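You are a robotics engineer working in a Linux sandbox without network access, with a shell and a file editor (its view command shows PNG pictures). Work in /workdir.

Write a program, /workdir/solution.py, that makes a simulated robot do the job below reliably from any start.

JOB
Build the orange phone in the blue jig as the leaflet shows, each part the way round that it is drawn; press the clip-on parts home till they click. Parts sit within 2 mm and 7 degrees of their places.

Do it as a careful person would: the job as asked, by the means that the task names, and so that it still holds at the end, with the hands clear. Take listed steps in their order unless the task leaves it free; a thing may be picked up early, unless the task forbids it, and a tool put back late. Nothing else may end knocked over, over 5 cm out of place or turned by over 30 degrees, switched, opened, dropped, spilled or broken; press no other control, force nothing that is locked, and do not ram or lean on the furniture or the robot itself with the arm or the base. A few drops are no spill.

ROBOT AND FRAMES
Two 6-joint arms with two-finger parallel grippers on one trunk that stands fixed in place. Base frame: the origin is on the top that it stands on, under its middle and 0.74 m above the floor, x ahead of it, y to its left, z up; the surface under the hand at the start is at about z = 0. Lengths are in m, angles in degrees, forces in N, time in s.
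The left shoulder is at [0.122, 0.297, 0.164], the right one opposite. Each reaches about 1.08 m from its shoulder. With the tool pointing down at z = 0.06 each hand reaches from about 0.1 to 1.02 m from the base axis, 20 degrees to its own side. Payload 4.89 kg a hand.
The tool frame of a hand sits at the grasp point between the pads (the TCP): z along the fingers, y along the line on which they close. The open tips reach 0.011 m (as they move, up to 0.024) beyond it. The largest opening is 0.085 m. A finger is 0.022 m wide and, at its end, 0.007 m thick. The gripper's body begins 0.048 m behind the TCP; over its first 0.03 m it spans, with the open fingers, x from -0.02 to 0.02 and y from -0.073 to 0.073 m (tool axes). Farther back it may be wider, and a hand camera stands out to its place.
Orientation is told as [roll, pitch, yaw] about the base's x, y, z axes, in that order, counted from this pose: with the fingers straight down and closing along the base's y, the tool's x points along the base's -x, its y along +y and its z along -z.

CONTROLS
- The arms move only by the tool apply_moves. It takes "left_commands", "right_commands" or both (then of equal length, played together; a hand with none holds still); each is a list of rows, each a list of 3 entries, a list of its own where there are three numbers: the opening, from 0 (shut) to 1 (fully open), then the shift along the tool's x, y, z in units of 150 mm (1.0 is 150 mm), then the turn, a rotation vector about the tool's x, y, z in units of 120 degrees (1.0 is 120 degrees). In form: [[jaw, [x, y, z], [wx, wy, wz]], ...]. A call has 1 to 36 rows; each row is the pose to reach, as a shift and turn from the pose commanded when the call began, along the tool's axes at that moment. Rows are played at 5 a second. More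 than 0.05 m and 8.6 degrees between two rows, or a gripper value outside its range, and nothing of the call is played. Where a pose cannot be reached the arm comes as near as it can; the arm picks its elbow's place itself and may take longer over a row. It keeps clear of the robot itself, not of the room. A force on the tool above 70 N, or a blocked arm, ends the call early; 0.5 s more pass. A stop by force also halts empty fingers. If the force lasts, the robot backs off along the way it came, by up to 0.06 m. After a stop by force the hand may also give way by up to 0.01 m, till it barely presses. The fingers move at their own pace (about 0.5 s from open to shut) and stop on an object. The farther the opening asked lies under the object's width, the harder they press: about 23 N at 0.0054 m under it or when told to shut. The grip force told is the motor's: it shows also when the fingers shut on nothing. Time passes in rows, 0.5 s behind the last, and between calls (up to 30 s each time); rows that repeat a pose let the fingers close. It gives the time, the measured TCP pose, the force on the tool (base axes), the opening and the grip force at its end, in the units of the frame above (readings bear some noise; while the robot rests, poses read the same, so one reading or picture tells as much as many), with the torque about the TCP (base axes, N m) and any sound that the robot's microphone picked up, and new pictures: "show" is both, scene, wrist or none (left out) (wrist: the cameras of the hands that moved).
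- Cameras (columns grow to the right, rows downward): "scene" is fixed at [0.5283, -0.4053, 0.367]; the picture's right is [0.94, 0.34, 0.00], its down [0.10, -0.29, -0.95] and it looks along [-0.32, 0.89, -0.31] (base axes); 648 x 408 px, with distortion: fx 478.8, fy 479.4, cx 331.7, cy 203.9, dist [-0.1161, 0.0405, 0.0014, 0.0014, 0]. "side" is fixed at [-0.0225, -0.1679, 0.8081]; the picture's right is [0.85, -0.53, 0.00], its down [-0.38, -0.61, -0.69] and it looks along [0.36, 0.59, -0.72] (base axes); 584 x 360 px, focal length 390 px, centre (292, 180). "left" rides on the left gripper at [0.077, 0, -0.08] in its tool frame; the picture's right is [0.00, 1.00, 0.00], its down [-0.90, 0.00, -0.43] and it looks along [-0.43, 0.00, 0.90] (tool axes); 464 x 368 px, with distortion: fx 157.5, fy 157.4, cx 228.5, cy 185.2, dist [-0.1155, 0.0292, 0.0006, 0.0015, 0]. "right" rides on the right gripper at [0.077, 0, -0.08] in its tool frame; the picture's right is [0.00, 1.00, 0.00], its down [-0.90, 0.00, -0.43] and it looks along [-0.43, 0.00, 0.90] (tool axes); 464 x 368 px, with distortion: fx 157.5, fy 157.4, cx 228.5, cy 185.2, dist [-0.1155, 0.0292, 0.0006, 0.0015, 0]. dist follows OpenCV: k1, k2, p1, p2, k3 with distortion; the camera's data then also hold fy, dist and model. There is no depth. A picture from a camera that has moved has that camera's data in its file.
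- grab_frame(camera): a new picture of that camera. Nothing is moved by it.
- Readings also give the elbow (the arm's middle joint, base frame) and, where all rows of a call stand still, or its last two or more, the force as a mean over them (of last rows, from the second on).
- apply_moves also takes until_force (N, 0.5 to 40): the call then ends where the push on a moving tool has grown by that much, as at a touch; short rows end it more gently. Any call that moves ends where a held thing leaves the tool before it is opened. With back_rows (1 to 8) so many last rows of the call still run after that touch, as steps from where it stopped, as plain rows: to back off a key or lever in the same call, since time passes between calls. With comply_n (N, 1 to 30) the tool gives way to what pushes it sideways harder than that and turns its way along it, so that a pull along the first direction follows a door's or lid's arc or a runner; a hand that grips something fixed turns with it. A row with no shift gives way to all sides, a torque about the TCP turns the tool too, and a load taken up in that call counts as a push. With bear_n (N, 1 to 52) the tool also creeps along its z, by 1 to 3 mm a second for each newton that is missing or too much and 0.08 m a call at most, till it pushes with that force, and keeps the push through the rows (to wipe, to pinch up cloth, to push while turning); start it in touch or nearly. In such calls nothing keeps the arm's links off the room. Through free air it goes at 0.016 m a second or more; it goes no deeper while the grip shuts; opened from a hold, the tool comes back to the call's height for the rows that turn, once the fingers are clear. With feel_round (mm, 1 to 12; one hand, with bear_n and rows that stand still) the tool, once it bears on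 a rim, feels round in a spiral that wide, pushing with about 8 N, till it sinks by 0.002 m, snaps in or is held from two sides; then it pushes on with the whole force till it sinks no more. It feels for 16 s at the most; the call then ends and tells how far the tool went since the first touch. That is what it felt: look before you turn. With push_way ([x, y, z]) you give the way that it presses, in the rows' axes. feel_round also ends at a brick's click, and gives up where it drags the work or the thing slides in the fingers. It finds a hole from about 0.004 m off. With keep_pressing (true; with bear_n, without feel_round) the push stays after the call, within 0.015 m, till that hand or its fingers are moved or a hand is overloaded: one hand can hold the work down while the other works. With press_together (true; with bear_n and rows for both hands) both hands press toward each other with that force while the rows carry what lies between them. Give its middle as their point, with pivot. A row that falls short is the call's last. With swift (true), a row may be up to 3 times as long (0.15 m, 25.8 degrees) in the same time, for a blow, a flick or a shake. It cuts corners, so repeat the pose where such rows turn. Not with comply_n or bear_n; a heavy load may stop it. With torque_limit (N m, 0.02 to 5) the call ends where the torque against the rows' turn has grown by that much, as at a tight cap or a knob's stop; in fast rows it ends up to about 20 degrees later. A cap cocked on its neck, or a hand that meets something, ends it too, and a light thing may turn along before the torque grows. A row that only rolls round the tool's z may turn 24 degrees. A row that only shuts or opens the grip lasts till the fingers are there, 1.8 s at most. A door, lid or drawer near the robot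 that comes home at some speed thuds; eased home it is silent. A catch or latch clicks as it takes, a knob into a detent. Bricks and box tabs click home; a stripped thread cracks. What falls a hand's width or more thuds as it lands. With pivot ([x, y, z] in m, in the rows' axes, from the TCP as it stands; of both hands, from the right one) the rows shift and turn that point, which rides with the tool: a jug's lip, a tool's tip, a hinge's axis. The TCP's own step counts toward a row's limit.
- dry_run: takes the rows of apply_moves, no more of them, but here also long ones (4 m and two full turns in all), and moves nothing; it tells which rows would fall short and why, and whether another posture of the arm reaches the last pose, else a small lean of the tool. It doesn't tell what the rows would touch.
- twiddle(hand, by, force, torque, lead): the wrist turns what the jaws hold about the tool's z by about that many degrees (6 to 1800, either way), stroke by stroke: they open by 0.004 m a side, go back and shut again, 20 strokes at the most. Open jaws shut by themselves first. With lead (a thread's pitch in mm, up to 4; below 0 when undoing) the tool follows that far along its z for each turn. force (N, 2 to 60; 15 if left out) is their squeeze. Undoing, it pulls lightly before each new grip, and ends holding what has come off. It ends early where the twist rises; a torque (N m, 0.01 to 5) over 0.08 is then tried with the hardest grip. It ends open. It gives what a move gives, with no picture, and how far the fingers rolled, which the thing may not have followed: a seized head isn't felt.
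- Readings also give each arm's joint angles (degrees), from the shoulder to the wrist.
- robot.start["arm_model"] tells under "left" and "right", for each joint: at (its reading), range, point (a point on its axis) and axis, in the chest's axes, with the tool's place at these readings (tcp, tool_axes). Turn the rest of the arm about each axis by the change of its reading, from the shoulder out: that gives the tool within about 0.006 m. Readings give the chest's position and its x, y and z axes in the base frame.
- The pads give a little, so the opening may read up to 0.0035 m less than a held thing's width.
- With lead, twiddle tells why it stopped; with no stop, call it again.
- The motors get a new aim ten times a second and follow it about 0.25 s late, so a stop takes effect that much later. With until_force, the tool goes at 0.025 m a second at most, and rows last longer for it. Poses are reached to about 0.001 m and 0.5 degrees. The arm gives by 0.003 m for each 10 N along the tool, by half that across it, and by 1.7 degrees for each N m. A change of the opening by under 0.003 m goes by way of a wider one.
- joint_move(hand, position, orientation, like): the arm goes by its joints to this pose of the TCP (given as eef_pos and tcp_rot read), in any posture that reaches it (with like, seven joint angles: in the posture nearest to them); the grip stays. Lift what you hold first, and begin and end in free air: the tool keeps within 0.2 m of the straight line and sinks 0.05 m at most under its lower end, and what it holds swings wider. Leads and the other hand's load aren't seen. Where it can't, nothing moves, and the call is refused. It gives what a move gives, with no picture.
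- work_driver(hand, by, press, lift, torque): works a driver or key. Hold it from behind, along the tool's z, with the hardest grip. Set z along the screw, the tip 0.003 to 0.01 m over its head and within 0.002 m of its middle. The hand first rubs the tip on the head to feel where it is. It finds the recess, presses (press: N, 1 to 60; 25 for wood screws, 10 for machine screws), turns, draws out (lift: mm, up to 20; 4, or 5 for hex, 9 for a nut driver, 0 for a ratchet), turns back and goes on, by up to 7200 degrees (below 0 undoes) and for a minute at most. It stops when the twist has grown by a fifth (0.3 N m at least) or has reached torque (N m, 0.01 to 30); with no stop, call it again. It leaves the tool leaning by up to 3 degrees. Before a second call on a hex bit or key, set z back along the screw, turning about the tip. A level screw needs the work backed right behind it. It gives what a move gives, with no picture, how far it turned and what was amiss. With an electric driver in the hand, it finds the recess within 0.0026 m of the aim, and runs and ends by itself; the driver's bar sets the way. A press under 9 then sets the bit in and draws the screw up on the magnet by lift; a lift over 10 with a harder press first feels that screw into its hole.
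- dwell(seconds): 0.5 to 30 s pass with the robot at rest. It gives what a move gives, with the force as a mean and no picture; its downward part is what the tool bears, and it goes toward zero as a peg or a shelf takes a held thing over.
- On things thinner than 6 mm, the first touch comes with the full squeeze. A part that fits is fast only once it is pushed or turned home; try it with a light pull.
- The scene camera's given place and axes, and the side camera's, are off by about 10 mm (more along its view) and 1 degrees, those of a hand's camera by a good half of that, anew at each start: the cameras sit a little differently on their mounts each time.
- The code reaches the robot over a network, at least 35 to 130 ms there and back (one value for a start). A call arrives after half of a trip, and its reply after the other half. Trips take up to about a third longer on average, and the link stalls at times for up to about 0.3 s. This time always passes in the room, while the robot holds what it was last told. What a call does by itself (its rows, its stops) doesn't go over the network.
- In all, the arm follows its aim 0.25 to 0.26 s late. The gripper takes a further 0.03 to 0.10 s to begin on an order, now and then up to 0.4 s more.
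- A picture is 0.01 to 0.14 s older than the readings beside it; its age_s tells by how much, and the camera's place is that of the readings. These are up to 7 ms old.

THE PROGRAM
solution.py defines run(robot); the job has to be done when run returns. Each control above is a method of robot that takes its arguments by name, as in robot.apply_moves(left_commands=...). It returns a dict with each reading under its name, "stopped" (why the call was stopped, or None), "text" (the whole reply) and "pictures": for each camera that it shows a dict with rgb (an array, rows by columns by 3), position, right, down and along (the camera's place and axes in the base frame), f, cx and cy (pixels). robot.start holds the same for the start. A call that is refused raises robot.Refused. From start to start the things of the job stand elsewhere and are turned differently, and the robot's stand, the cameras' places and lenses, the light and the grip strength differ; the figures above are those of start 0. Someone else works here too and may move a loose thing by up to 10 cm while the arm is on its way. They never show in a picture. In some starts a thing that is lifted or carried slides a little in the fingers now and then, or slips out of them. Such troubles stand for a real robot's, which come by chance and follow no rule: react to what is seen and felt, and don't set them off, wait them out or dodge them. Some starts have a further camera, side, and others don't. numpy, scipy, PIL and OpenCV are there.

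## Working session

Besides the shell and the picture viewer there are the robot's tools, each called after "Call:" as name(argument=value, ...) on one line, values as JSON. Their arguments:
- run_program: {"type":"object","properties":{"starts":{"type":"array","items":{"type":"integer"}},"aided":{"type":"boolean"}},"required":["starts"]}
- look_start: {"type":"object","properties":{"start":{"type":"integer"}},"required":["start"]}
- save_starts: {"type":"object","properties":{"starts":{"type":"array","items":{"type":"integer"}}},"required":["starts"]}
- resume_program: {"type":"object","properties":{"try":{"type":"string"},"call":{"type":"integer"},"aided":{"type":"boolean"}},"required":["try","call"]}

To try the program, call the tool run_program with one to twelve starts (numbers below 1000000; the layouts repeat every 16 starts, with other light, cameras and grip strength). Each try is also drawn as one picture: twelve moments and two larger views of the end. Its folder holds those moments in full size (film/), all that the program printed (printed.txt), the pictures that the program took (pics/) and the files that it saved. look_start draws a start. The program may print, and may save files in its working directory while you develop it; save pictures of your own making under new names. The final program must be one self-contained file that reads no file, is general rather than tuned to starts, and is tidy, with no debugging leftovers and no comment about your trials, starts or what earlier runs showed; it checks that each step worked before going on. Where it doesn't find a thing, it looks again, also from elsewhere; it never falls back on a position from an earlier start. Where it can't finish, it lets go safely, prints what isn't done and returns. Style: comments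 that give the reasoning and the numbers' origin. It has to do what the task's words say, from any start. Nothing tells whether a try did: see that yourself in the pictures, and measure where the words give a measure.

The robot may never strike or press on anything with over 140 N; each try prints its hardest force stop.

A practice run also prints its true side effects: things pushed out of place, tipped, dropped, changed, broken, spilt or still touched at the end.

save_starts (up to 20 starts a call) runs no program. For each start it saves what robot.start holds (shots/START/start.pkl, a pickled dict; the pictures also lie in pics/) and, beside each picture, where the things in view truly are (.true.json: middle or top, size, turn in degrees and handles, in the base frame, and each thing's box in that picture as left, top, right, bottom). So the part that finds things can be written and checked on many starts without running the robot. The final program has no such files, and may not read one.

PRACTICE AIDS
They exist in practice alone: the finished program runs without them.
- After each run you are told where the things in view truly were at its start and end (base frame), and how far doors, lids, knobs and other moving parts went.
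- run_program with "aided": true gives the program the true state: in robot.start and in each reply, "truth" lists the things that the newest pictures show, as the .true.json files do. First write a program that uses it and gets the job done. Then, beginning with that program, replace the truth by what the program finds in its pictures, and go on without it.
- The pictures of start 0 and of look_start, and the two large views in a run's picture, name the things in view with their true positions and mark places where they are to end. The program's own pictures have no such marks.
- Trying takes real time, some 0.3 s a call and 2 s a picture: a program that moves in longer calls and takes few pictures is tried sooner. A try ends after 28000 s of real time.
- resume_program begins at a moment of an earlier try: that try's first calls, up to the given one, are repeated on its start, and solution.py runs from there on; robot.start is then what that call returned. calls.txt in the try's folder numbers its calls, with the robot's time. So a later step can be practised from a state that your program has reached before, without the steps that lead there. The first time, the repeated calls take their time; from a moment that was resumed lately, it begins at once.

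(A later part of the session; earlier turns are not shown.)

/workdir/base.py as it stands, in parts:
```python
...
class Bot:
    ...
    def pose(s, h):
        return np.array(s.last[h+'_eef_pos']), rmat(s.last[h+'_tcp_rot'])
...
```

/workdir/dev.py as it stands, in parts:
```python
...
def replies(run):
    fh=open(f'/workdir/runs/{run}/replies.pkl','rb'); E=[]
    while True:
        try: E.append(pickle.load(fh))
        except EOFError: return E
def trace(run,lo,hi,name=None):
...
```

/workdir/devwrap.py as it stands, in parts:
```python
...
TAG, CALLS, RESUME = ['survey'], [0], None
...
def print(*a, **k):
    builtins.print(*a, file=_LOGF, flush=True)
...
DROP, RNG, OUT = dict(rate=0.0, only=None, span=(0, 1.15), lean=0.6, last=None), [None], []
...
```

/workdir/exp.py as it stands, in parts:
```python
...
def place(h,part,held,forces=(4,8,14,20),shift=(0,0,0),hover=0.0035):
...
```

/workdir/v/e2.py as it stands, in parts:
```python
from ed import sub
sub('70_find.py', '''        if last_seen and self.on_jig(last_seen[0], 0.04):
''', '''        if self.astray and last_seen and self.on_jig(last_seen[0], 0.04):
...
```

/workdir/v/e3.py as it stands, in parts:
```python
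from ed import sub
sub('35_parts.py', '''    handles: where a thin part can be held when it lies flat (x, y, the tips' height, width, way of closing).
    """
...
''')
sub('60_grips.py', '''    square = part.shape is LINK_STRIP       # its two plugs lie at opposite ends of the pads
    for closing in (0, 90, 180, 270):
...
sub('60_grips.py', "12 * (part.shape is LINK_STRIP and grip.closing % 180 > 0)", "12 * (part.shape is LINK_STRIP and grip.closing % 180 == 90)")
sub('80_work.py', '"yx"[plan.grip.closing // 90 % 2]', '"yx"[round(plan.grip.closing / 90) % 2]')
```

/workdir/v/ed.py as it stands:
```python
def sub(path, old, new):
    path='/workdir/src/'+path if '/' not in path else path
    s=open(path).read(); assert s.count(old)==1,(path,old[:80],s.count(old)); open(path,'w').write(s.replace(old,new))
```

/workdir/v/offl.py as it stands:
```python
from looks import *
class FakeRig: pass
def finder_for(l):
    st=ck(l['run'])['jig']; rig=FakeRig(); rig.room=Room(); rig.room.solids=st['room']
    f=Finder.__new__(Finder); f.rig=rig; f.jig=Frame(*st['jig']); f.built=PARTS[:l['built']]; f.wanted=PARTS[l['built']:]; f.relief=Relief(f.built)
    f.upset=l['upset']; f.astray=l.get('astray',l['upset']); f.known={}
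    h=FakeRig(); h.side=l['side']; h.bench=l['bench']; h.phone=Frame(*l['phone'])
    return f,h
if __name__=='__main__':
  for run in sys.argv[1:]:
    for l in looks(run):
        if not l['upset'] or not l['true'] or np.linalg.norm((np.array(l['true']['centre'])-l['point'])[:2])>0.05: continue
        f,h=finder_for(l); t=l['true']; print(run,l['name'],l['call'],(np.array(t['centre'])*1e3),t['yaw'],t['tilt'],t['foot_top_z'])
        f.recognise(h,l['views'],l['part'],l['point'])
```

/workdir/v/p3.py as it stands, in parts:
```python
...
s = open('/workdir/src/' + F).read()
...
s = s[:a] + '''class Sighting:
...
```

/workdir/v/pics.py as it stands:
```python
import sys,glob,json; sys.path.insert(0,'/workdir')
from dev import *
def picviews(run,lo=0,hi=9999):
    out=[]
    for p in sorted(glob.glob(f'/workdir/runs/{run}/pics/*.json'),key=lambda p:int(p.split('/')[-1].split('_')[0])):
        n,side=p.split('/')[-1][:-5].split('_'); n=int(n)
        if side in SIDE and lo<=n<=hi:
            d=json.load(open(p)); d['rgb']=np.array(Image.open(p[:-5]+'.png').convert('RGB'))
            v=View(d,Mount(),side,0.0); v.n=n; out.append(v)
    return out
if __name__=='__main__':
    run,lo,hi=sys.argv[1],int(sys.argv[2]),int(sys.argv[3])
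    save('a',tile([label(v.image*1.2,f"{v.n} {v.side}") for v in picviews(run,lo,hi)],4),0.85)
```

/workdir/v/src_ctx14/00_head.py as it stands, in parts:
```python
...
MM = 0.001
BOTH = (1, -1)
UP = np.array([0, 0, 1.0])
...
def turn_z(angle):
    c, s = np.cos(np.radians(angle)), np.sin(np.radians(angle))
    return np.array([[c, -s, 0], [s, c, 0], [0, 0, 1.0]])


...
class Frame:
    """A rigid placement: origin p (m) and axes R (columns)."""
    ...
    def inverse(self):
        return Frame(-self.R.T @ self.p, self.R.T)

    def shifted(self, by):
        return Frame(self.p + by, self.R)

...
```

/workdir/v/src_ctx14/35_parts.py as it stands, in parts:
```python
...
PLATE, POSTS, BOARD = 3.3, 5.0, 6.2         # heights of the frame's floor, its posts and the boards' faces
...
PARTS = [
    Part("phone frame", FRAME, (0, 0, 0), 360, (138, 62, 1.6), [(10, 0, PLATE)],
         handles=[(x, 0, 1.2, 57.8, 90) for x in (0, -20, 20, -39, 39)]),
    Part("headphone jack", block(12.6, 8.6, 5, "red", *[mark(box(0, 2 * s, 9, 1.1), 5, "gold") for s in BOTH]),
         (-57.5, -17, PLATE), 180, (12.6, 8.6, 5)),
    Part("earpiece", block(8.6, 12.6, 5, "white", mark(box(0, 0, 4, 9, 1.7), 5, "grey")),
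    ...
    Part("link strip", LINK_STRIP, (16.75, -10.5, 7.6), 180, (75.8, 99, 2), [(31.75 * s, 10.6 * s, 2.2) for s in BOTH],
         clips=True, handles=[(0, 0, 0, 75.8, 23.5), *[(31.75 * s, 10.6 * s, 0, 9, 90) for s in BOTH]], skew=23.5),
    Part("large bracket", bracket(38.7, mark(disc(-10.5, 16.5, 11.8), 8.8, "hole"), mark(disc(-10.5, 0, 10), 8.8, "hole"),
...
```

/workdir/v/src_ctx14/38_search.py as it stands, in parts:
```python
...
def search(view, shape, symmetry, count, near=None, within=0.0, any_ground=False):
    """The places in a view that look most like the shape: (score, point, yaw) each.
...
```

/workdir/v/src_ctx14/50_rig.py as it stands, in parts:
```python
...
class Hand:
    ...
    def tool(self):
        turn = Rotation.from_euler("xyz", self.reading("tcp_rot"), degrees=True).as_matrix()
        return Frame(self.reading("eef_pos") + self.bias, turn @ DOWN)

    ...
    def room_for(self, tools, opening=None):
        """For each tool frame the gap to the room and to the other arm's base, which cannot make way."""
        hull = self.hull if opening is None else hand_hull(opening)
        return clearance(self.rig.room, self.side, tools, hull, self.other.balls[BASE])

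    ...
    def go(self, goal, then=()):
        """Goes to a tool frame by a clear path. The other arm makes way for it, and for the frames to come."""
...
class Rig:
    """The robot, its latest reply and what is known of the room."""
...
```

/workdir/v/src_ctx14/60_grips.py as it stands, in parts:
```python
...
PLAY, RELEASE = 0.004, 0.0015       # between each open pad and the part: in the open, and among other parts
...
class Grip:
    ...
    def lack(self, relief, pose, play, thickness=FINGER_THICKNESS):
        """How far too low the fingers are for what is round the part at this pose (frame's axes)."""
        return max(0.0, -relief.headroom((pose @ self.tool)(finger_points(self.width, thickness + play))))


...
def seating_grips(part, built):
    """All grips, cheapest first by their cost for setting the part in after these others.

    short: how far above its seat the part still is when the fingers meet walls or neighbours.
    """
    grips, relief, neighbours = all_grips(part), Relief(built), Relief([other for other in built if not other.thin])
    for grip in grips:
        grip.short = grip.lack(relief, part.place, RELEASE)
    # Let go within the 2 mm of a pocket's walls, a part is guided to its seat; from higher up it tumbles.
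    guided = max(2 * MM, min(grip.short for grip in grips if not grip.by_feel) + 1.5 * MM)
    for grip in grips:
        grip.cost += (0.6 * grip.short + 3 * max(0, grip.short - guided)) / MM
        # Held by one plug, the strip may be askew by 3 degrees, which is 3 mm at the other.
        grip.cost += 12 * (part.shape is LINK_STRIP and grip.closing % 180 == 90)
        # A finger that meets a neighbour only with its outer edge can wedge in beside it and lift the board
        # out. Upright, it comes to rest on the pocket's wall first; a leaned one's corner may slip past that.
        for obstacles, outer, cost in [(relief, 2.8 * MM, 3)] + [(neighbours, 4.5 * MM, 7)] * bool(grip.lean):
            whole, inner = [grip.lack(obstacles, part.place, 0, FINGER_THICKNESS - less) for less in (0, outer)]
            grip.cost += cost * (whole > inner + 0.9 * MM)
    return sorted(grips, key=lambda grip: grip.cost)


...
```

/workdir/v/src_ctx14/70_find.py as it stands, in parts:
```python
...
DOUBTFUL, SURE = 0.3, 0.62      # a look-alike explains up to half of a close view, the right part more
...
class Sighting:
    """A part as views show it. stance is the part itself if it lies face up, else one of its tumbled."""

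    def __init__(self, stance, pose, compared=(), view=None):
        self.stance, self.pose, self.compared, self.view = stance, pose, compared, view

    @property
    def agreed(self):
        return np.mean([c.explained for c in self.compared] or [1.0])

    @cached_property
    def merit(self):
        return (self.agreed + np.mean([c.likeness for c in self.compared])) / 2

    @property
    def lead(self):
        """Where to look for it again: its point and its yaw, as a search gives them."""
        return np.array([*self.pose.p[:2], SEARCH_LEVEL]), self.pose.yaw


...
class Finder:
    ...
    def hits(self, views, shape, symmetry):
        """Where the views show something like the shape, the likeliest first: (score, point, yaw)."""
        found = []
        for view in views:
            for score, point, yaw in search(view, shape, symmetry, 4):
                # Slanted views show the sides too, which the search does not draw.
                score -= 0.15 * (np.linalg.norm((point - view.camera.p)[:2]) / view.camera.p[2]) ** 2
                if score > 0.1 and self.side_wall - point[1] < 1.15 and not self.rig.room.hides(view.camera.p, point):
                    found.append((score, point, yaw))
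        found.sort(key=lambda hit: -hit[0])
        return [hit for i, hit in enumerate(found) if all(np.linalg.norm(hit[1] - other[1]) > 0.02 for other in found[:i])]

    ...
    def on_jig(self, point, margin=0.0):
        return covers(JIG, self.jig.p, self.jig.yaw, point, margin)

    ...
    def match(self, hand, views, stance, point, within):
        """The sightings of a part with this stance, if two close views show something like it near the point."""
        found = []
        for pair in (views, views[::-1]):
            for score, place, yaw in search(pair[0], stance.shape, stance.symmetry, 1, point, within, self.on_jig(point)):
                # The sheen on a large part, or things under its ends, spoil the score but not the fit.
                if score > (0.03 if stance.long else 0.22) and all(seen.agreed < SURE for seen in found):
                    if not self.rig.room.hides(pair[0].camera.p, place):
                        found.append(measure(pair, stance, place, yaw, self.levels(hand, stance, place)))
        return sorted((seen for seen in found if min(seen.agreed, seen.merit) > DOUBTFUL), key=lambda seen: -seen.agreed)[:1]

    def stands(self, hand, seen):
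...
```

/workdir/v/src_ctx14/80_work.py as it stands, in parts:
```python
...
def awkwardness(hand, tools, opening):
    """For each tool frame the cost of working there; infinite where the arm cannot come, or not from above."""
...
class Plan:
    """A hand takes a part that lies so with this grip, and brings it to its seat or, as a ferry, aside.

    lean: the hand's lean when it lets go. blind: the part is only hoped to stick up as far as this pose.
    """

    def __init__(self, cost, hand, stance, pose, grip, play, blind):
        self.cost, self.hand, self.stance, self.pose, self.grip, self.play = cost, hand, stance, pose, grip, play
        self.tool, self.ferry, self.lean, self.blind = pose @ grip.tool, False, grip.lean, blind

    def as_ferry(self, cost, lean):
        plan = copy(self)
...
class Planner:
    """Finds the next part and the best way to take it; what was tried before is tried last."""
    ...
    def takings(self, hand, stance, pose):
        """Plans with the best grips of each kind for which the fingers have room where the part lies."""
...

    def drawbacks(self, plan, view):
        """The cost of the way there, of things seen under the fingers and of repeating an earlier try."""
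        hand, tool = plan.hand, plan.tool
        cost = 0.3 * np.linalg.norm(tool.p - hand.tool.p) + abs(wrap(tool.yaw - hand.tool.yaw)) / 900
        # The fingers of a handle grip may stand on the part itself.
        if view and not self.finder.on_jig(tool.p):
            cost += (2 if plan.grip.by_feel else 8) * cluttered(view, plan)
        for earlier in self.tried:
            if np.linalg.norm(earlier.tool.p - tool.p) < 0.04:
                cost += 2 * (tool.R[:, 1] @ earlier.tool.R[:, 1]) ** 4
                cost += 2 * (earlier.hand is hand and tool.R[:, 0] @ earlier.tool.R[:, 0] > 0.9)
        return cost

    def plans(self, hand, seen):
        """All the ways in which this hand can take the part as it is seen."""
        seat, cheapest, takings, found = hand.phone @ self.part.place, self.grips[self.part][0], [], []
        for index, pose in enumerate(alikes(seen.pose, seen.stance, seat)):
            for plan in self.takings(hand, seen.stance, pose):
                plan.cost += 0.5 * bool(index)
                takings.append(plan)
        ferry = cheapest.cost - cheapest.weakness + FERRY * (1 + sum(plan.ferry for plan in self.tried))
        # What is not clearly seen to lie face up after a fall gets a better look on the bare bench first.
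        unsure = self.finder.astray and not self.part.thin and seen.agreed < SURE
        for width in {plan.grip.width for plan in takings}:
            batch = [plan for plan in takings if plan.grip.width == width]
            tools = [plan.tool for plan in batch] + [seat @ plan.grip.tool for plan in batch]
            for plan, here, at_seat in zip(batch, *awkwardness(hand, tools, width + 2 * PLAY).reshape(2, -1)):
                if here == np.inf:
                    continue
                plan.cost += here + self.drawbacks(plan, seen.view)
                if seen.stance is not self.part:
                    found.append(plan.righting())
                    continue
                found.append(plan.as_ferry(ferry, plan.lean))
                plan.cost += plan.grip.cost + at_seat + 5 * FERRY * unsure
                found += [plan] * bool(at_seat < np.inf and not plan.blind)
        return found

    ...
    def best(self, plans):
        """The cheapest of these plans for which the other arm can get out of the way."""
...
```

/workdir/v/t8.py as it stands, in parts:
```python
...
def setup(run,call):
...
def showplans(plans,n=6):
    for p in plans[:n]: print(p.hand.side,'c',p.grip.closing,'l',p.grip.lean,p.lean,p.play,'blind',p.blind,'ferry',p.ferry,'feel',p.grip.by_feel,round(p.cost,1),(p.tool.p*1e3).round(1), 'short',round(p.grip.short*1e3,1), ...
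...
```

View /workdir/v/a.png

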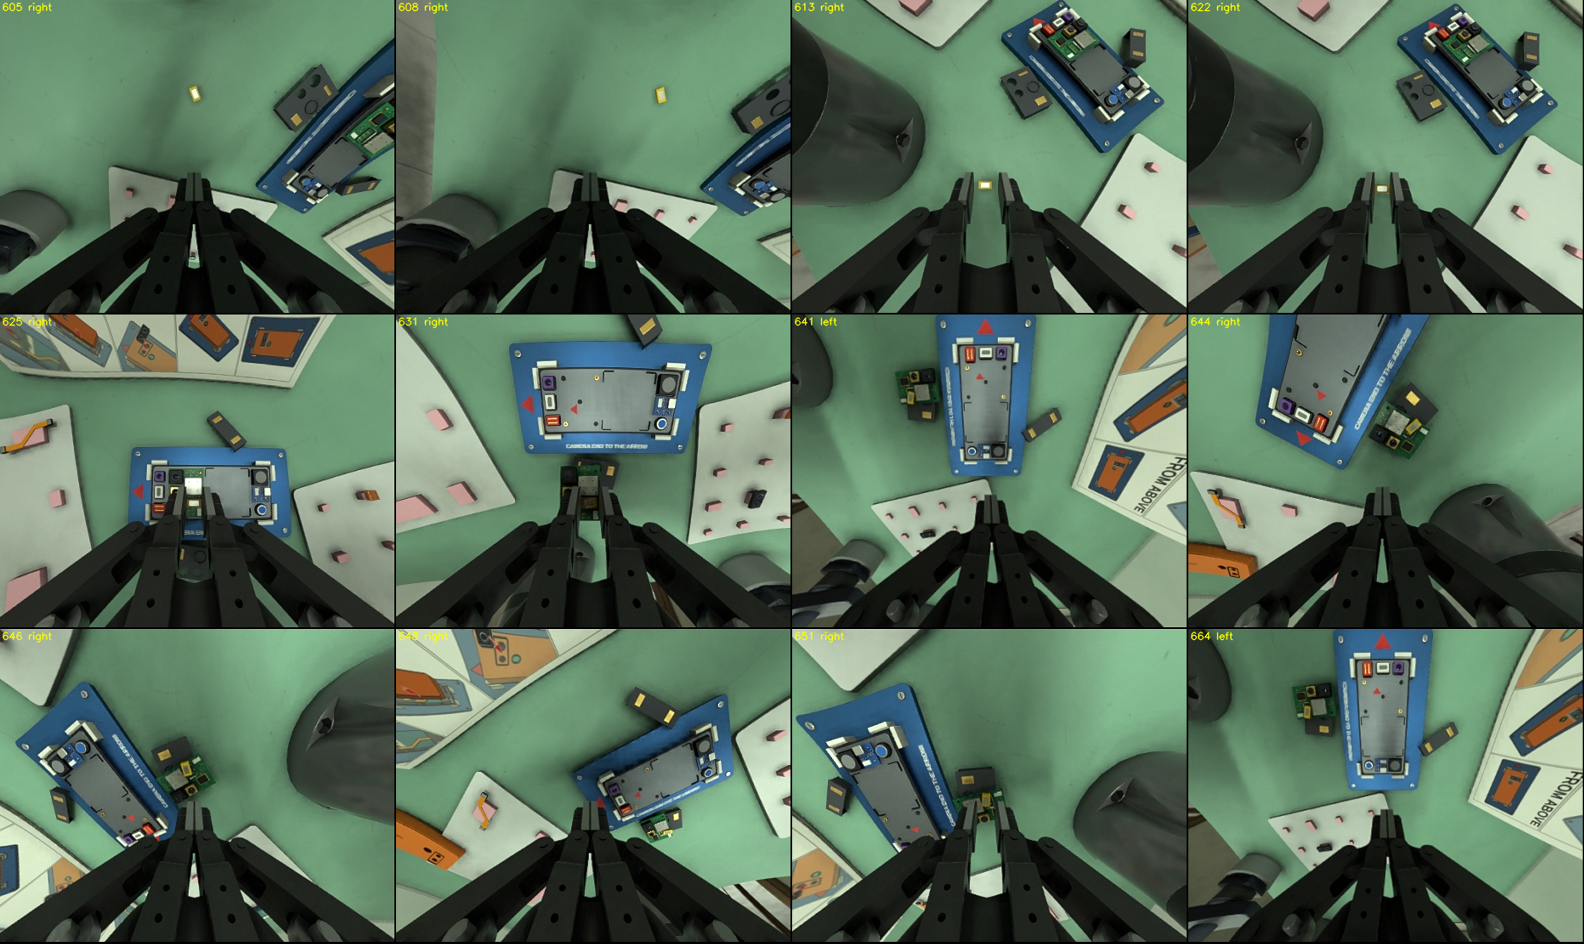

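```bash
cd /workdir && cat > v/t13.py <<'EOF'
import glob,re,collections,sys
sys.path.insert(0,'/workdir/v')
from pics import *
for v in picviews('050_start135',613,631): print(v.n,v.side,'tilt',round(v.tool.tilt,1),'yaw',round(v.tool.yaw),(v.tool.p*1e3).round(), 'x-axis z',v.tool.R[2,0].round(2))
D=collections.defaultdict(list)
for p in sorted(glob.glob('/workdir/runs/0[34]*/log.txt')):
    L=open(p).read().splitlines(); cur=[]; g=None
    for i,l in enumerate(L):
        if l.startswith('== '):
            name=l[3:].split(':')[0]
            for m,d in cur: D[name,m[3]!='0',round(float(m[2]))%180].append((int(m[3]),float(m[4]),d))
            cur=[]; g=None
        elif l.startswith('  grip'): g=re.search(r'grip s(\d) c([\d.]+) l(-?\d+)>.*short ([\d.]+) cost (\S+) ferry (\w+)',l)
        elif l.startswith('  down') and g and g[6]=='False':
            cur.append((g,float(l.split(']')[0].split()[-1].strip('[')))); g=None
for part in PARTS:
    if part.long: continue
    for k in sorted(k for k in D if k[0]==part.name):
        a=np.array(D[k]); x=a[:,2]-a[:,1]
        print(k,len(a),'short',a[:,1].mean().round(1),'down-short: min/med/max',np.percentile(x,(0,50,100)).round(1), [(int(l),round(float(v),1)) for l,v in zip(a[:,0],x)][:14] if k[1] and k[0]!='port board' else '')
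EOF
python3 v/t13.py
```

```text
613 right tilt 32.2 yaw 53 [140. 286.  44.] x-axis z 0.53
622 right tilt 32.0 yaw 53 [141. 287.  49.] x-axis z 0.53
625 right tilt 32.0 yaw 0 [316. 356.  67.] x-axis z 0.53
631 right tilt 0.3 yaw -1 [252. 356.  87.] x-axis z 0.0
('headphone jack', False, 90) 50 short 0.6 down-short: min/med/max [-0.2  0.4  1.4] 
('headphone jack', True, 0) 8 short 1.0 down-short: min/med/max [-0.8 -0.2  0.4] [(-12, -0.3), (-32, 0.2), (-12, -0.5), (-32, 0.4), (-12, 0.1), (-32, -0.3), (-12, -0.8), (-32, -0.1)]
('headphone jack', True, 90) 4 short 1.0 down-short: min/med/max [-0.4  0.2  1.2] [(-32, 0.1), (-32, 1.2), (-32, -0.4), (12, 0.3)]
('earpiece', False, 0) 60 short 0.6 down-short: min/med/max [-1.   0.4  2.5] 
('earpiece', True, 0) 1 short 0.8 down-short: min/med/max [-0.4 -0.4 -0.4] [(-12, -0.4)]
('selfie camera', False, 0) 63 short 0.9 down-short: min/med/max [-1.5  0.3  2. ] 
('vibration motor', False, 0) 61 short 0.9 down-short: min/med/max [-0.4  0.3  1.7] 
('loudspeaker', False, 0) 29 short 0.6 down-short: min/med/max [-0.9  0.5  1.1] 
('loudspeaker', False, 90) 25 short 0.6 down-short: min/med/max [-0.8  0.5  5.2] 
('loudspeaker', True, 0) 6 short 1.0 down-short: min/med/max [-0.6 -0.2 -0. ] [(32, -0.3), (22, -0.6), (32, -0.1), (32, -0.2), (22, -0.1), (32, -0.0)]
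('loudspeaker', True, 90) 5 short 0.8 down-short: min/med/max [-0.6 -0.4  0.4] [(-12, -0.4), (-12, -0.4), (22, -0.6), (-12, -0.4), (-12, 0.4)]
('port board', False, 90) 1 short 2.9 down-short: min/med/max [1.8 1.8 1.8] 
('port board', True, 0) 65 short 0.9 down-short: min/med/max [-0.8 -0.2  4.8] 
('wide camera', False, 90) 60 short 1.2 down-short: min/med/max [-0.4  0.3  0.9] 
('wide camera', True, 90) 1 short 1.5 down-short: min/med/max [-0.8 -0.8 -0.8] [(22, -0.8)]
('main camera', False, 0) 55 short 2.2 down-short: min/med/max [-1.7 -0.8 -0.1] 
('main camera', True, 0) 3 short 2.2 down-short: min/med/max [-1.1 -1.1 -0.9] [(42, -0.9), (-22, -1.1), (-12, -1.1)]
('square shield', False, 90) 55 short 1.2 down-short: min/med/max [-0.5  0.3  2.8] 
('square shield', True, 90) 4 short 1.4 down-short: min/med/max [-0.6 -0.3  0. ] [(-12, -0.3), (-12, 0.0), (-12, -0.6), (-12, -0.3)]
('card reader', False, 0) 52 short 1.2 down-short: min/med/max [-0.7  0.2  0.8] 
('card reader', True, 0) 6 short 1.5 down-short: min/med/max [-1.  -0.3  0.4] [(12, -0.3), (-32, -0.3), (32, 0.1), (32, -0.5), (-22, 0.4), (-22, -0.9)]
('copper shield', False, 0) 60 short 2.3 down-short: min/med/max [-3.4 -1.7  0.2] 
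('copper shield', True, 0) 1 short 2.1 down-short: min/med/max [-2.1 -2.1 -2.1] [(-22, -2.1)]
('copper shield', True, 90) 1 short 3.1 down-short: min/med/max [-2.4 -2.4 -2.4] [(42, -2.4)]
('fingerprint reader', False, 0) 11 short 1.7 down-short: min/med/max [-0.8 -0.2  0.4] 
('fingerprint reader', False, 90) 35 short 1.7 down-short: min/med/max [-0.7 -0.3  0.4] 
('camera cover', False, 0) 5 short 1.6 down-short: min/med/max [-1.1 -0.7 -0.6] 
('camera cover', False, 90) 42 short 1.6 down-short: min/med/max [-1.5 -0.7  2.8] 
```

```bash
cd /workdir/v && python3 - <<'EOF'
from ed import sub
sub('60_grips.py' if False else '../src/60_grips.py', '''        # A finger that meets a neighbour only with its outer edge can wedge in beside it and lift the board
        # out. Upright, it comes to rest on the pocket's wall first; a leaned one's corner may slip past that.
''', '''        # The main board lies loose. Leaned fingers sink in round its pockets' walls, and may bring it up with them.
        grip.cost += 14 * bool(grip.lean and part.place.p[2] == BOARD * MM)
        # A finger that meets a neighbour only with its outer edge can wedge in beside it and lift the work
        # out. Upright, it comes to rest on the pocket's wall first; a leaned one's corner may slip past that.
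''')
EOF
cat ed.py; cd ..; grep -n "BOARD \* MM" src/*.py; cat lib.py | head -20
```

```text
def sub(path, old, new):
    path='/workdir/src/'+path if '/' not in path else path
    s=open(path).read(); assert s.count(old)==1,(path,old[:80],s.count(old)); open(path,'w').write(s.replace(old,new))
src/60_grips.py:120:        grip.cost += 14 * bool(grip.lean and part.place.p[2] == BOARD * MM)
import glob
for _f in sorted(glob.glob('/workdir/src/[0-9]*.py')): exec(compile(open(_f).read(),_f,'exec'))
import pickle,json,sys,time
np.set_printoptions(suppress=True,linewidth=200,precision=4)
```

```bash
cd /workdir && python3 - <<'EOF'
import sys; sys.path.insert(0,'v')
from ed import sub
sub('60_grips.py','''        # The main board lies loose. Leaned fingers sink in round its pockets' walls, and may bring it up with them.
''','''        # The main board lies loose, and a leaned finger's corner can catch in its pockets and bring it up.
''')
EOF
cat > v/t14.py <<'EOF'
import sys,glob; sys.path.insert(0,'/workdir'); sys.path.insert(0,'/workdir/v')
from t8 import *
done=set()
G={n:seating_grips(BY[n],PARTS[:PARTS.index(BY[n])]) for n in ('wide camera','main camera','square shield','card reader','copper shield')}
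for n,g in G.items(): print(n,[ (x.lean,round(x.cost,1)) for x in g[:1]], min(round(x.cost,1) for x in g if x.lean))
for p in sorted(glob.glob('/workdir/runs/04[2579]_*/ck.pkl')):
    run=p.split('/')[-2]; lay=int(run.split('start')[1])%16
    if lay in done or 'jig' not in ck(run): continue
    done.add(lay); st=ck(run)['jig']
    class Rob: start=replies(run)[st['calls']-1][3]; Refused=Exception
    rig=Rig(Rob); rig.room.solids=st['room']; out=[]
    for s,d in st['hands'].items(): rig.hands[s].bench=d['bench']; rig.hands[s].phone=Frame(*d['phone'])
    for n,grips in G.items():
        kinds={}
        for g in grips:
            if not g.lean: kinds.setdefault(g.kind,g)
        gs=list(kinds.values()); best=[]
        for h in rig.hands.values():
            if h.phone: best.append(min(awkwardness(h,[h.phone@BY[n].place@g.tool for g in gs],0.025)+[g.cost for g in gs]))
        out.append('/'.join(f'{b:.1f}' for b in best))
    print(lay,run,(st['jig'][0][:2]*1e3).round(),*out,flush=True)
EOF
python3 v/t14.py
```

```text
wide camera [(0, np.float64(-3.4))] 11.6
main camera [(0, np.float64(-2.7))] 19.0
square shield [(0, np.float64(-3.2))] 11.7
card reader [(0, np.float64(-2.9))] 11.8
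copper shield [(0, np.float64(-2.2))] 12.6
2 042_start82 [330. -65.] -3.4/-3.4 -2.7/-2.7 -3.2/-3.2 -2.9/-2.9 -2.2/-2.2
3 042_start83 [330. -65.] -3.4/-3.4 -2.7/-2.7 -3.2/-3.2 -2.9/-2.9 -2.2/-2.2
4 042_start84 [280. 135.] -3.4/-3.4 -2.7/-2.7 -3.2/-3.2 -2.9/-2.9 -2.2/-2.2
5 042_start85 [280. 134.] -3.4/-3.4 -2.7/-2.7 -3.2/-3.2 -2.9/-2.9 -2.2/-2.2
6 042_start86 [280.  35.] -3.4/-3.4 -2.7/-2.7 -3.2/-3.2 -2.9/-2.9 -2.2/-2.2
7 042_start87 [330. 335.] -3.4/-2.8 -2.7/-2.2 -3.2/-2.7 -2.9/-2.4 -2.2/-1.7
8 042_start88 [330. -65.] -3.4/-3.4 -2.7/-2.7 -3.2/-3.2 -2.9/-2.9 -2.2/-2.2
9 042_start89 [330. -65.] -3.4/-3.4 -2.7/-2.7 -3.2/-3.2 -2.9/-2.9 -2.2/-2.2
10 042_start90 [330.  35.] -3.4/-3.4 -2.7/-2.7 -3.2/-3.2 -2.9/-2.9 -2.2/-2.2
11 042_start91 [330. -64.] -3.4/-3.4 -2.7/-2.7 -3.2/-3.2 -2.9/-2.9 -2.2/-2.2
12 042_start92 [329. -65.] -3.4/-3.4 -2.7/-2.7 -3.2/-3.2 -2.9/-2.9 -2.2/-2.2
13 042_start93 [330. 185.] -3.4/-3.4 -2.7/-2.7 -3.2/-3.2 -2.9/-2.9 -2.2/-2.2
14 045_start94 [330. 334.] -3.4/-2.8 -2.7/-2.2 -3.2/-2.7 -2.9/-2.4 -2.2/-1.7
15 045_start95 [330. -65.] -3.4/-3.4 -2.7/-2.7 -3.2/-3.2 -2.9/-2.9 -2.2/-2.2
0 045_start96 [330. 434.] -3.4/inf -2.7/inf -3.2/inf -2.9/inf -2.2/inf
1 045_start97 [330.  85.] -3.4/-3.4 -2.7/-2.7 -3.2/-3.2 -2.9/-2.9 -2.2/-2.2
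```

```bash
cd /workdir && cat x_res.py; grep -n "INJECT\|== battery\|== small bracket" runs/049_start126/log.txt runs/049_start120/log.txt; grep -n -A8 "INJECT link" runs/049_start126/log.txt | cut -c1-160; grep -n -A5 "INJECT finger" runs/049_start120/log.txt | cut -c1-160
```

```text
import os
_s = os.getcwd().split('start')[-1].split('_')[0]
RESUME, DROP['last'] = (f'047_start{_s}', 'battery'), 'link strip'
runs/049_start126/log.txt:262:== battery: call 687 t 1069 cpu 98
runs/049_start126/log.txt:271:  INJECT link strip at [323. 416.  52.] call 705
runs/049_start120/log.txt:158:  INJECT main camera at [354. -15.  64.] call 433
runs/049_start120/log.txt:250:  INJECT battery at [331. -91.  60.] call 679
runs/049_start120/log.txt:267:== battery: call 723 t 1200 cpu 72
runs/049_start120/log.txt:309:== small bracket: call 855 t 1416 cpu 88
runs/049_start120/log.txt:318:  INJECT fingerprint reader at [332. -95.  67.] call 889
271:  INJECT link strip at [323. 416.  52.] call 705
272-  link strip: injected slip
273-  the fingers stand 71.5 mm apart instead of 75.8
274-  change 0.10 median 0.01 at [340. 415.  23.]
275-      T lies [331. 425.  13.] yaw -59.0 tilt 25 z [-0.004, 0.03] asked [340. 415.] jig [-90.   1.] call 715
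276-  left seen [0: [330.2 425.1  10.2] 121 tilt 23.7 0.52 0.63]
277-  link strip: no hand can take it from where it lies
278-  change 0.10 median 0.01 at [339. 415.  23.]
279-      T lies [331. 425.  13.] yaw -59.0 tilt 25 z [-0.004, 0.03] asked [339. 415.] jig [-90.   1.] call 721
318:  INJECT fingerprint reader at [332. -95.  67.] call 889
319-  fingerprint reader: injected slip
320-  the fingers stand 6.3 mm apart instead of 11.7
321-  change 0.37 median 0.00 at [336. -85.  23.]
322-      T lies [336. -86.  27.] yaw 82.0 tilt 180 z [0.025, 0.029] asked [336. -85.] jig [21.  7.] call 899
323-  right seen
```

```bash
cd /workdir && python3 - <<'EOF'
import sys; sys.path.insert(0,'v')
from ed import sub
sub('80_work.py','''    def drawbacks(self, plan, view):
''','''    def low_end(self, hand, stance, pose):
        """Plans for a part that leans too steeply for its usual grips: an upright hand takes it by its low end."""
        foot = max(hand.bench, pose(stance.shape.points)[:, 2].min()) + 1.5 * MM       # good to about that much
        plans = self.takings(hand, stance, Frame([*pose.p[:2], foot], turn_z(pose.yaw)))
        for plan in plans:
            plan.blind = True
        return [plan for plan in plans if pose(plan.grip.tips)[:, 2].mean() < foot + 0.004]

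    def drawbacks(self, plan, view):
''')
sub('80_work.py','''            for plan in self.takings(hand, seen.stance, pose):
                plan.cost += 0.5''','''            for plan in self.takings(hand, seen.stance, pose) or self.low_end(hand, seen.stance, pose):
                plan.cost += 0.5''')
sub('80_work.py','''    lean: the hand's lean when it lets go. blind: the part is only hoped to stick up as far as this pose.''',
'''    lean: the hand's lean when it lets go. blind: the part is only hoped to be where this pose has it.''')
sub('70_find.py','''    @property
    def agreed(self):''','''    @cached_property
    def agreed(self):''')
sub('70_find.py','''        found = []
        for pair in (views, views[::-1]):
            for score, place, yaw in search(pair[0], stance.shape, stance.symmetry, 1, point, within, self.on_jig(point)):
''','''        found, scores = [], []
        for pair in (views, views[::-1]):
            for score, place, yaw in search(pair[0], stance.shape, stance.symmetry, 1, point, within, self.on_jig(point)):
                scores.append(score)
''')
sub('70_find.py','''        return sorted((seen for seen in found if min(seen.agreed, seen.merit) > DOUBTFUL), key=lambda seen: -seen.agreed)[:1]
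''','''        # The battery's lettering round a plain part spoils the fit, but not the search, which goes more by hue.
        for seen in found if self.on_jig(point) and len(scores) == 2 and min(scores) > 0.5 else []:
            seen.agreed, seen.merit = max(seen.agreed, DOUBTFUL + 0.01), max(seen.merit, 0.5)
        return sorted((seen for seen in found if min(seen.agreed, seen.merit) > DOUBTFUL), key=lambda seen: -seen.agreed)[:1]
''')
EOF
cat > v/t9.py <<'EOF'
import sys; sys.path.insert(0,'/workdir'); sys.path.insert(0,'/workdir/v')
from t8 import *
for run,call in (('049_start120',899),('049_start126',727)):
    l,f,hand,seen=setup(run,call); P=Planner(f); P.tried=[]
    for h in P.hands:
        showplans(sorted(P.plans(h,seen),key=lambda p:p.cost),4)
EOF
python3 v/t9.py 2>&1 | cut -c1-200; grep -n "\.agreed\b *[-+]\?=\|\.pose *=" src/*.py
```

```text
  right seen [1: [335.6 -85.5  24.4] 0 tilt 0.0 0.31 0.50]
left c 180 l 48 -32 0.004 blind False ferry True feel False -6.2 [348.7 -85.5  49.4] short 0.0 False
left c 270 l 48 -32 0.004 blind False ferry True feel False -6.1 [335.6 -72.3  49.4] short 0.0 False
left c 90 l 48 -32 0.004 blind False ferry True feel False -6.1 [335.6 -98.7  49.4] short 0.0 False
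left c 180 l -32 48 0.004 blind False ferry True feel False -5.8 [329.6 -85.5  51.4] short 0.0 False
right c 90 l 48 -32 0.004 blind False ferry True feel False -6.3 [335.6 -98.7  50. ] short 0.0 False
right c 0 l 48 -32 0.004 blind False ferry True feel False -6.2 [322.4 -85.5  50. ] short 0.0 False
right c 180 l 48 -32 0.004 blind False ferry True feel False -6.2 [348.7 -85.5  50. ] short 0.0 False
right c 270 l 48 -32 0.004 blind False ferry True feel False -6.1 [335.6 -72.3  50. ] short 0.0 False
  left seen [0: [330.3 425.   10.5] 120 tilt 21.6 0.51 0.62]
src/80_work.py:197:                latest.pose = latest.pose @ Frame(R=turn_z(180))
```

```bash
cd /workdir && cat > v/t9.py <<'EOF'
import sys; sys.path.insert(0,'/workdir'); sys.path.insert(0,'/workdir/v')
from t8 import *
l,f,hand,seen=setup('049_start126',727); P=Planner(f); P.tried=[]
st=seen.stance; pose=seen.pose
print(pose(st.presses)*1e3, pose(st.shape.points)[:,2].min()*1e3, hand.bench)
foot = max(hand.bench, pose(st.shape.points)[:, 2].min()) + 1.5 * MM
T=P.takings(hand,st,Frame([*pose.p[:2], foot], turn_z(pose.yaw))); showplans(T,20)
for p in T: print(pose(p.grip.tips)[:,2].mean()*1e3)
print(awkwardness(hand,[p.tool for p in T],0.02))
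for g in P.grips[st]:
    if g.by_feel: print(g.closing,g.kind,g.lack(f.relief,hand.phone.inverse()@Frame([*pose.p[:2], foot], turn_z(pose.yaw)),PLAY))
EOF
python3 v/t9.py 2>&1 | cut -c1-200
```

```text
  left seen [0: [330.3 425.   10.5] 120 tilt 21.6 0.51 0.62]
[[305.801  446.6773   2.9573]
 [354.5464 404.9794  22.1111]] -0.7018321059022327 -0.0006947375141524229
left c 23.5 l 0 0 0.004 blind True ferry False feel False 18.0 [330.3 425.   34.1] short 2.5 True
left c 203.5 l 0 0 0.004 blind True ferry False feel False 18.0 [330.3 425.   34.1] short 2.5 True
9.744622448327945
9.744622448327947
[0. 0.]
23.5 (23.5, 0, (0, 0, 0)) 0.01920000005811453
203.5 (203.5, 0, (0, 0, 0)) 0.01920000005811453
90 (90, 0, (31.75, 10.6, 0)) 0.0064000003814697285
270 (270, 0, (31.75, 10.6, 0)) 0.0064000003814697285
90 (90, 0, (-31.75, -10.6, 0)) 0.02329999961256981
270 (270, 0, (-31.75, -10.6, 0)) 0.02329999961256981
```

```bash
cd /workdir && python3 - <<'EOF'
import sys; sys.path.insert(0,'v')
from ed import sub
sub('35_parts.py','''         clips=True, handles=[(0, 0, 0, 75.8, 23.5), *[(31.75 * s, 10.6 * s, 0, 9, 90) for s in BOTH]], skew=23.5),''',
'''         handles=[(0, 0, 0, 75.8, 23.5), *[(x * s, 10.6 * s, 0, 9, 90) for x in (31.75, 39) for s in BOTH]],
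         clips=True, skew=23.5),''')
EOF
python3 v/t9.py 2>&1 | cut -c1-200
cat > x_res.py <<'EOF'
import os
_s = os.getcwd().split('start')[-1].split('_')[0]
RESUME, DROP['last'] = {'126': (('049_start126', 'battery', (0.331, 0.425)), 'link strip'), '120': (('049_start120', 'small bracket', (0.336, -0.085)), 'fingerprint reader')}[_s]
EOF
./build.sh devwrap.py x_res.py; python3 -c "
from dev import *
trace('049_start126',704,712,'link strip'); trace('049_start120',888,896,'fingerprint reader')"
```

```text
  left seen [0: [330.3 425.   10.5] 120 tilt 21.6 0.51 0.62]
[[305.801  446.6773   2.9573]
 [354.5464 404.9794  22.1111]] -0.7018321059022327 -0.0006947375141524229
left c 23.5 l 0 0 0.004 blind True ferry False feel False 18.0 [330.3 425.   34.1] short 2.5 True
left c 203.5 l 0 0 0.004 blind True ferry False feel False 18.0 [330.3 425.   34.1] short 2.5 True
left c 90 l 0 0 0.0015 blind False ferry False feel True 1.0 [301.4 453.3  25.1] short 1.7 False
left c 270 l 0 0 0.0015 blind False ferry False feel True 1.0 [301.4 453.3  25.1] short 1.7 False
9.744622448327945
9.744622448327947
-1.5869396869879118
-1.586939686987911
[ 0.  0. inf inf]
23.5 (23.5, 0, (0, 0, 0)) 0.01920000005811453
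203.5 (203.5, 0, (0, 0, 0)) 0.01920000005811453
90 (90, 0, (31.75, 10.6, 0)) 0.0064000003814697285
270 (270, 0, (31.75, 10.6, 0)) 0.0064000003814697285
90 (90, 0, (39, 10.6, 0)) 0.0064000003814697285
270 (270, 0, (39, 10.6, 0)) 0.0064000003814697285
90 (90, 0, (-31.75, -10.6, 0)) 0.02329999961256981
270 (270, 0, (-31.75, -10.6, 0)) 0.02329999961256981
90 (90, 0, (-39, -10.6, 0)) 0.02549999960064888
270 (270, 0, (-39, -10.6, 0)) 0.02549999960064888
704 l 4 {} t1095.3 [323.5 415.   52.8] w83.0 f0.1 [-0.5 -0.7  0.8] rel [-11.    5.4  39.9] yaw 94 tilt 25 
705 l 1 {} t1096.2 [323.5 415.   52.8] w71.5 f0.0 [ 0.3 -0.3 -0.5] rel [-11.    5.4  39.9] yaw 94 tilt 25 
706 l 2 {} t1097.2 [323.5 415.   52.8] w71.5 f0.0 [-0.3 -0.7 -0.7] rel [-11.    5.4  39.9] yaw 94 tilt 25 
707 l 2 {} t1098.1 [323.5 415.   52.8] w71.5 f0.0 [-0.4 -0.4 -0.5] rel [-11.    5.4  39.9] yaw 94 tilt 25 
708 l 1 {} t1099.3 [323.5 415.   52.7] w79.1 f0.1 [ 0.  -0.8 -0.2] rel [-11.    5.4  39.8] yaw 94 tilt 25 
709 l 3 {} t1100.4 [323.3 415.   82.9] w79.1 f0.0 [-0.5  0.6  0.5] rel [-11.    5.2  70. ] yaw 94 tilt 25 
710 l 20 {} t1105.0 [327.7 251.6 120.2] w0.0 f16.2 [ 1.  -0.1  0.4] rel [173.2   3.4 107.5] yaw -149 tilt 25 
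711 l 1 {'show': 'wrist'} t1105.7 [327.7 251.7 120.1] w0.0 f16.6 [ 1.2 -0.1  0.2] rel [173.1   3.9 107.4] yaw -149 tilt 25 
712 l 4 {} t1107.3 [337.7 333.1  83.1] w0.0 f16.5 [ 0.2 -0.5  0.5] rel [92.  -6.3 70. ] yaw -149 tilt 25 
888 r 4 {} t1455.2 [332.4 -94.8  67.8] w19.2 f0.1 [0.2 0.  0.1] rel [ 8.7  3.5 40.8] yaw -8 tilt 180 
889 r 1 {} t1456.2 [332.4 -94.8  67.9] w6.3 f0.1 [ 0.5 -0.8 -0.1] rel [ 8.7  3.5 40.9] yaw -8 tilt 180 
890 r 2 {} t1457.3 [332.4 -94.8  68. ] w6.3 f0.0 [-0.1 -0.2 -0.7] rel [ 8.7  3.5 41. ] yaw -8 tilt 180 
891 r 2 {} t1458.3 [332.4 -94.8  68. ] w6.3 f0.0 [-0.3 -0.1  0.1] rel [ 8.7  3.5 41. ] yaw -8 tilt 180 
892 r 1 {} t1459.3 [332.4 -94.8  67.9] w14.4 f0.1 [-0.5 -0.1 -0.2] rel [ 8.7  3.5 40.9] yaw -8 tilt 180 
893 r 3 {} t1460.6 [331.7 -93.8  98.5] w14.4 f0.0 [ 0.3 -0.8 -0.6] rel [ 7.7  4.  71.5] yaw -8 tilt 180 
894 r 3 {} t1462.0 [ 330.1 -138.8  120. ] w0.0 f13.8 [ 0.9  0.5 -0.9] rel [52.8  6.  93. ] yaw -8 tilt 180 
895 r 1 {'show': 'wrist'} t1462.8 [ 330.8 -139.2  120.1] w0.0 f14.5 [0.  0.1 0.7] rel [53.4  5.3 93. ] yaw -8 tilt 180 
896 r 3 {} t1467.4 [ 335.7 -161.1   89.2] w0.0 f14.6 [ 0.6 -0.6  0.5] rel [75.1  0.4 62.2] yaw -8 tilt 180 
```

```bash
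cd /workdir && cat > v/t9.py <<'EOF'
import sys; sys.path.insert(0,'/workdir'); sys.path.insert(0,'/workdir/v')
from t8 import *
l,f,hand,seen=setup('049_start126',727); P=Planner(f); P.tried=[]
for h in P.hands:
    pl=P.plans(h,seen); showplans(pl); 
    T=P.low_end(h,seen.stance,seen.pose); print(h.side,h.room_for([p.tool for p in T],0.012),h.room_for([p.tool.shifted(0.04*UP) for p in T],0.012))
EOF
python3 v/t9.py 2>&1 | cut -c1-200
```

```text
  left seen [0: [330.3 425.   10.5] 120 tilt 21.6 0.51 0.62]
left [-1. -1.] [0.0339 0.0339]
right c 90 l 0 0 0.004 blind True ferry True feel True 8.9 [301.4 453.3  25.4] short 3.3 False
right c 270 l 0 0 0.004 blind True ferry True feel True 9.0 [301.4 453.3  25.4] short 3.3 False
right c 90 l 0 0 0.004 blind True ferry True feel True 9.5 [301.4 453.3  25.4] short 1.7 False
right c 270 l 0 0 0.004 blind True ferry True feel True 9.4 [301.4 453.3  25.4] short 1.7 False
right [0.0409 0.0409] [0.041 0.041]
```

Call:
resume_program(try="049_start126", call=709, aided=true)

```text
start 126: the program ran to its end; ended at 1218 s after 68 calls; force stops 0; side effects: none; picture: runs/051_start126/film.png
truly, at the start (base frame, m): phone frame middle [0.129, 0.715, 0.017], turned -86.0 degrees; earpiece middle [0.251, 0.013, 0.016], turned -68.0 degrees; selfie camera middle [0.364, 0.062, 0.016], turned -68.0 degrees; headphone jack middle [0.194, -0.012, 0.016], turned -68.0 degrees; loudspeaker middle [0.169, 0.045, 0.016], turned -63.0 degrees; vibration motor middle [0.283, 0.094, 0.015], turned -66.0 degrees; green main board middle [0.137, 0.588, 0.015], turned -85.0 degrees; blue port board middle [0.235, 0.55, 0.015], turned -90.0 degrees; teal battery middle [0.221, 0.759, 0.016], turned -82.0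 degrees; fingerprint reader middle [0.307, 0.037, 0.015], turned -69.0 degrees; main camera middle [0.145, 0.102, 0.016], turned -68.0 degrees; wide camera middle [0.315, 0.176, 0.016], turned -65.0 degrees; square shield middle [0.202, 0.127, 0.015], turned -70.0 degrees; copper shield middle [0.34, 0.119, 0.015], turned -70.0 degrees; card reader middle [0.251, 0.531, 0.008], turned -42.0 degrees; orange link strip middle [0.328, 0.581, 0.013], turned -83.0 degrees
truly, at the end (base frame, m): phone frame middle [0.33, 0.335, 0.02], turned -90.0 degrees; earpiece middle [0.33, 0.394, 0.022], turned -90.0 degrees; selfie camera middle [0.347, 0.394, 0.022], turned -90.0 degrees; headphone jack middle [0.313, 0.393, 0.022], turned -90.0 degrees; loudspeaker middle [0.347, 0.281, 0.022], turned -90.0 degrees; vibration motor middle [0.311, 0.281, 0.022], turned -65.0 degrees; green main board middle [0.331, 0.365, 0.023], turned -90.0 degrees; blue port board middle [0.327, 0.281, 0.023], turned -91.0 degrees; teal battery middle [0.33, 0.318, 0.022], turned -90.0 degrees; fingerprint reader middle [0.307, 0.037, 0.015], turned -69.0 degrees; main camera middle [0.347, 0.375, 0.025], turned -90.0 degrees; wide camera middle [0.331, 0.375, 0.025], turned -91.0 degrees; square shield middle [0.337, 0.357, 0.024], turned -90.0 degrees; copper shield middle [0.315, 0.372, 0.024], turned -90.0 degrees; card reader middle [0.321, 0.356, 0.024], turned -91.0 degrees; orange link strip middle [0.32, 0.319, 0.025], turned -89.0 degrees
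Traceback (most recent call last):
  File "solution.py", line 2425, in run
    while finder.wanted and (hand := Fitter(finder).fit_in()): finder.tick_off(hand)
                                     ~~~~~~~~~~~~~~~~~~~~~^^
  File "solution.py", line 2412, in _fit_in2
    if self.part.name == DROP['last']: raise Trouble('enough')
                                       ^^^^^^^^^^^^^^^^^^^^^^^
<run_path>.Trouble: enough
```

Call:
resume_program(try="049_start120", call=893, aided=true)

```text
start 120: the program ran to its end; ended at 1783 s after 156 calls; force stops 0; side effects: none; picture: runs/052_start120/film.png
truly, at the start (base frame, m): phone frame middle [0.259, 0.294, 0.017], turned -93.0 degrees; earpiece middle [0.282, -0.388, 0.016], turned -106.0 degrees; selfie camera middle [0.402, -0.419, 0.016], turned -106.0 degrees; headphone jack middle [0.222, -0.372, 0.016], turned -105.0 degrees; loudspeaker middle [0.237, -0.312, 0.016], turned -101.0 degrees; vibration motor middle [0.357, -0.343, 0.015], turned -103.0 degrees; green main board middle [0.253, 0.167, 0.015], turned -92.0 degrees; blue port board middle [0.345, 0.118, 0.015], turned -97.0 degrees; teal battery middle [0.356, 0.327, 0.016], turned -89.0 degrees; fingerprint reader middle [0.342, -0.403, 0.015], turned -107.0 degrees; main camera middle [0.253, -0.252, 0.016], turned -106.0 degrees; wide camera middle [0.433, -0.299, 0.016], turned -103.0 degrees; square shield middle [0.313, -0.268, 0.015], turned -107.0 degrees; copper shield middle [0.417, -0.359, 0.015], turned -108.0 degrees; card reader middle [0.463, -0.189, 0.002], turned -56.0 degrees; orange link strip middle [0.441, 0.138, 0.013], turned -90.0 degrees
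truly, at the end (base frame, m): phone frame middle [0.33, -0.065, 0.02], turned -90.0 degrees; earpiece middle [0.33, -0.006, 0.022], turned -90.0 degrees; headphone jack middle [0.313, -0.007, 0.022], turned -90.0 degrees; loudspeaker middle [0.347, -0.119, 0.022], turned -90.0 degrees; vibration motor middle [0.311, -0.119, 0.022], turned -103.0 degrees; green main board middle [0.331, -0.036, 0.023], turned -90.0 degrees; blue port board middle [0.327, -0.119, 0.023], turned -90.0 degrees; teal battery middle [0.33, -0.082, 0.022], turned -90.0 degrees; fingerprint reader middle [0.337, -0.086, 0.027], turned 85.0 degrees; main camera middle [0.347, -0.025, 0.025], turned 0.0 degrees; square shield middle [0.337, -0.044, 0.024], turned -90.0 degrees; orange link strip middle [0.32, -0.082, 0.025], turned -90.0 degrees; large bracket middle [0.33, -0.035, 0.025], turned -90.0 degrees; small bracket middle [0.33, -0.118, 0.024], turned 90.0 degrees; orange back cover middle [0.479, 0.257, 0.014], turned -30.0 degrees; camera bezel middle [0.297, -0.328, 0.015], turned -105.0 degrees
Traceback (most recent call last):
  File "solution.py", line 2425, in run
    while finder.wanted and (hand := Fitter(finder).fit_in()): finder.tick_off(hand)
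                                     ~~~~~~~~~~~~~~~~~~~~~^^
  File "solution.py", line 2412, in _fit_in2
    if self.part.name == DROP['last']: raise Trouble('enough')
                                       ^^^^^^^^^^^^^^^^^^^^^^^
<run_path>.Trouble: enough

  fingerprint reader: the fingers stand 6.7 mm apart instead of 11.7
  fingerprint reader: the fingers stand 7.6 mm apart instead of 11.7
  fingerprint reader: the fingers stand 10.2 mm apart instead of 11.7
  fingerprint reader: the fingers stand 7.6 mm apart instead of 11.7
  the fingerprint reader is not to be found
fingerprint reader 4 FAILED
```

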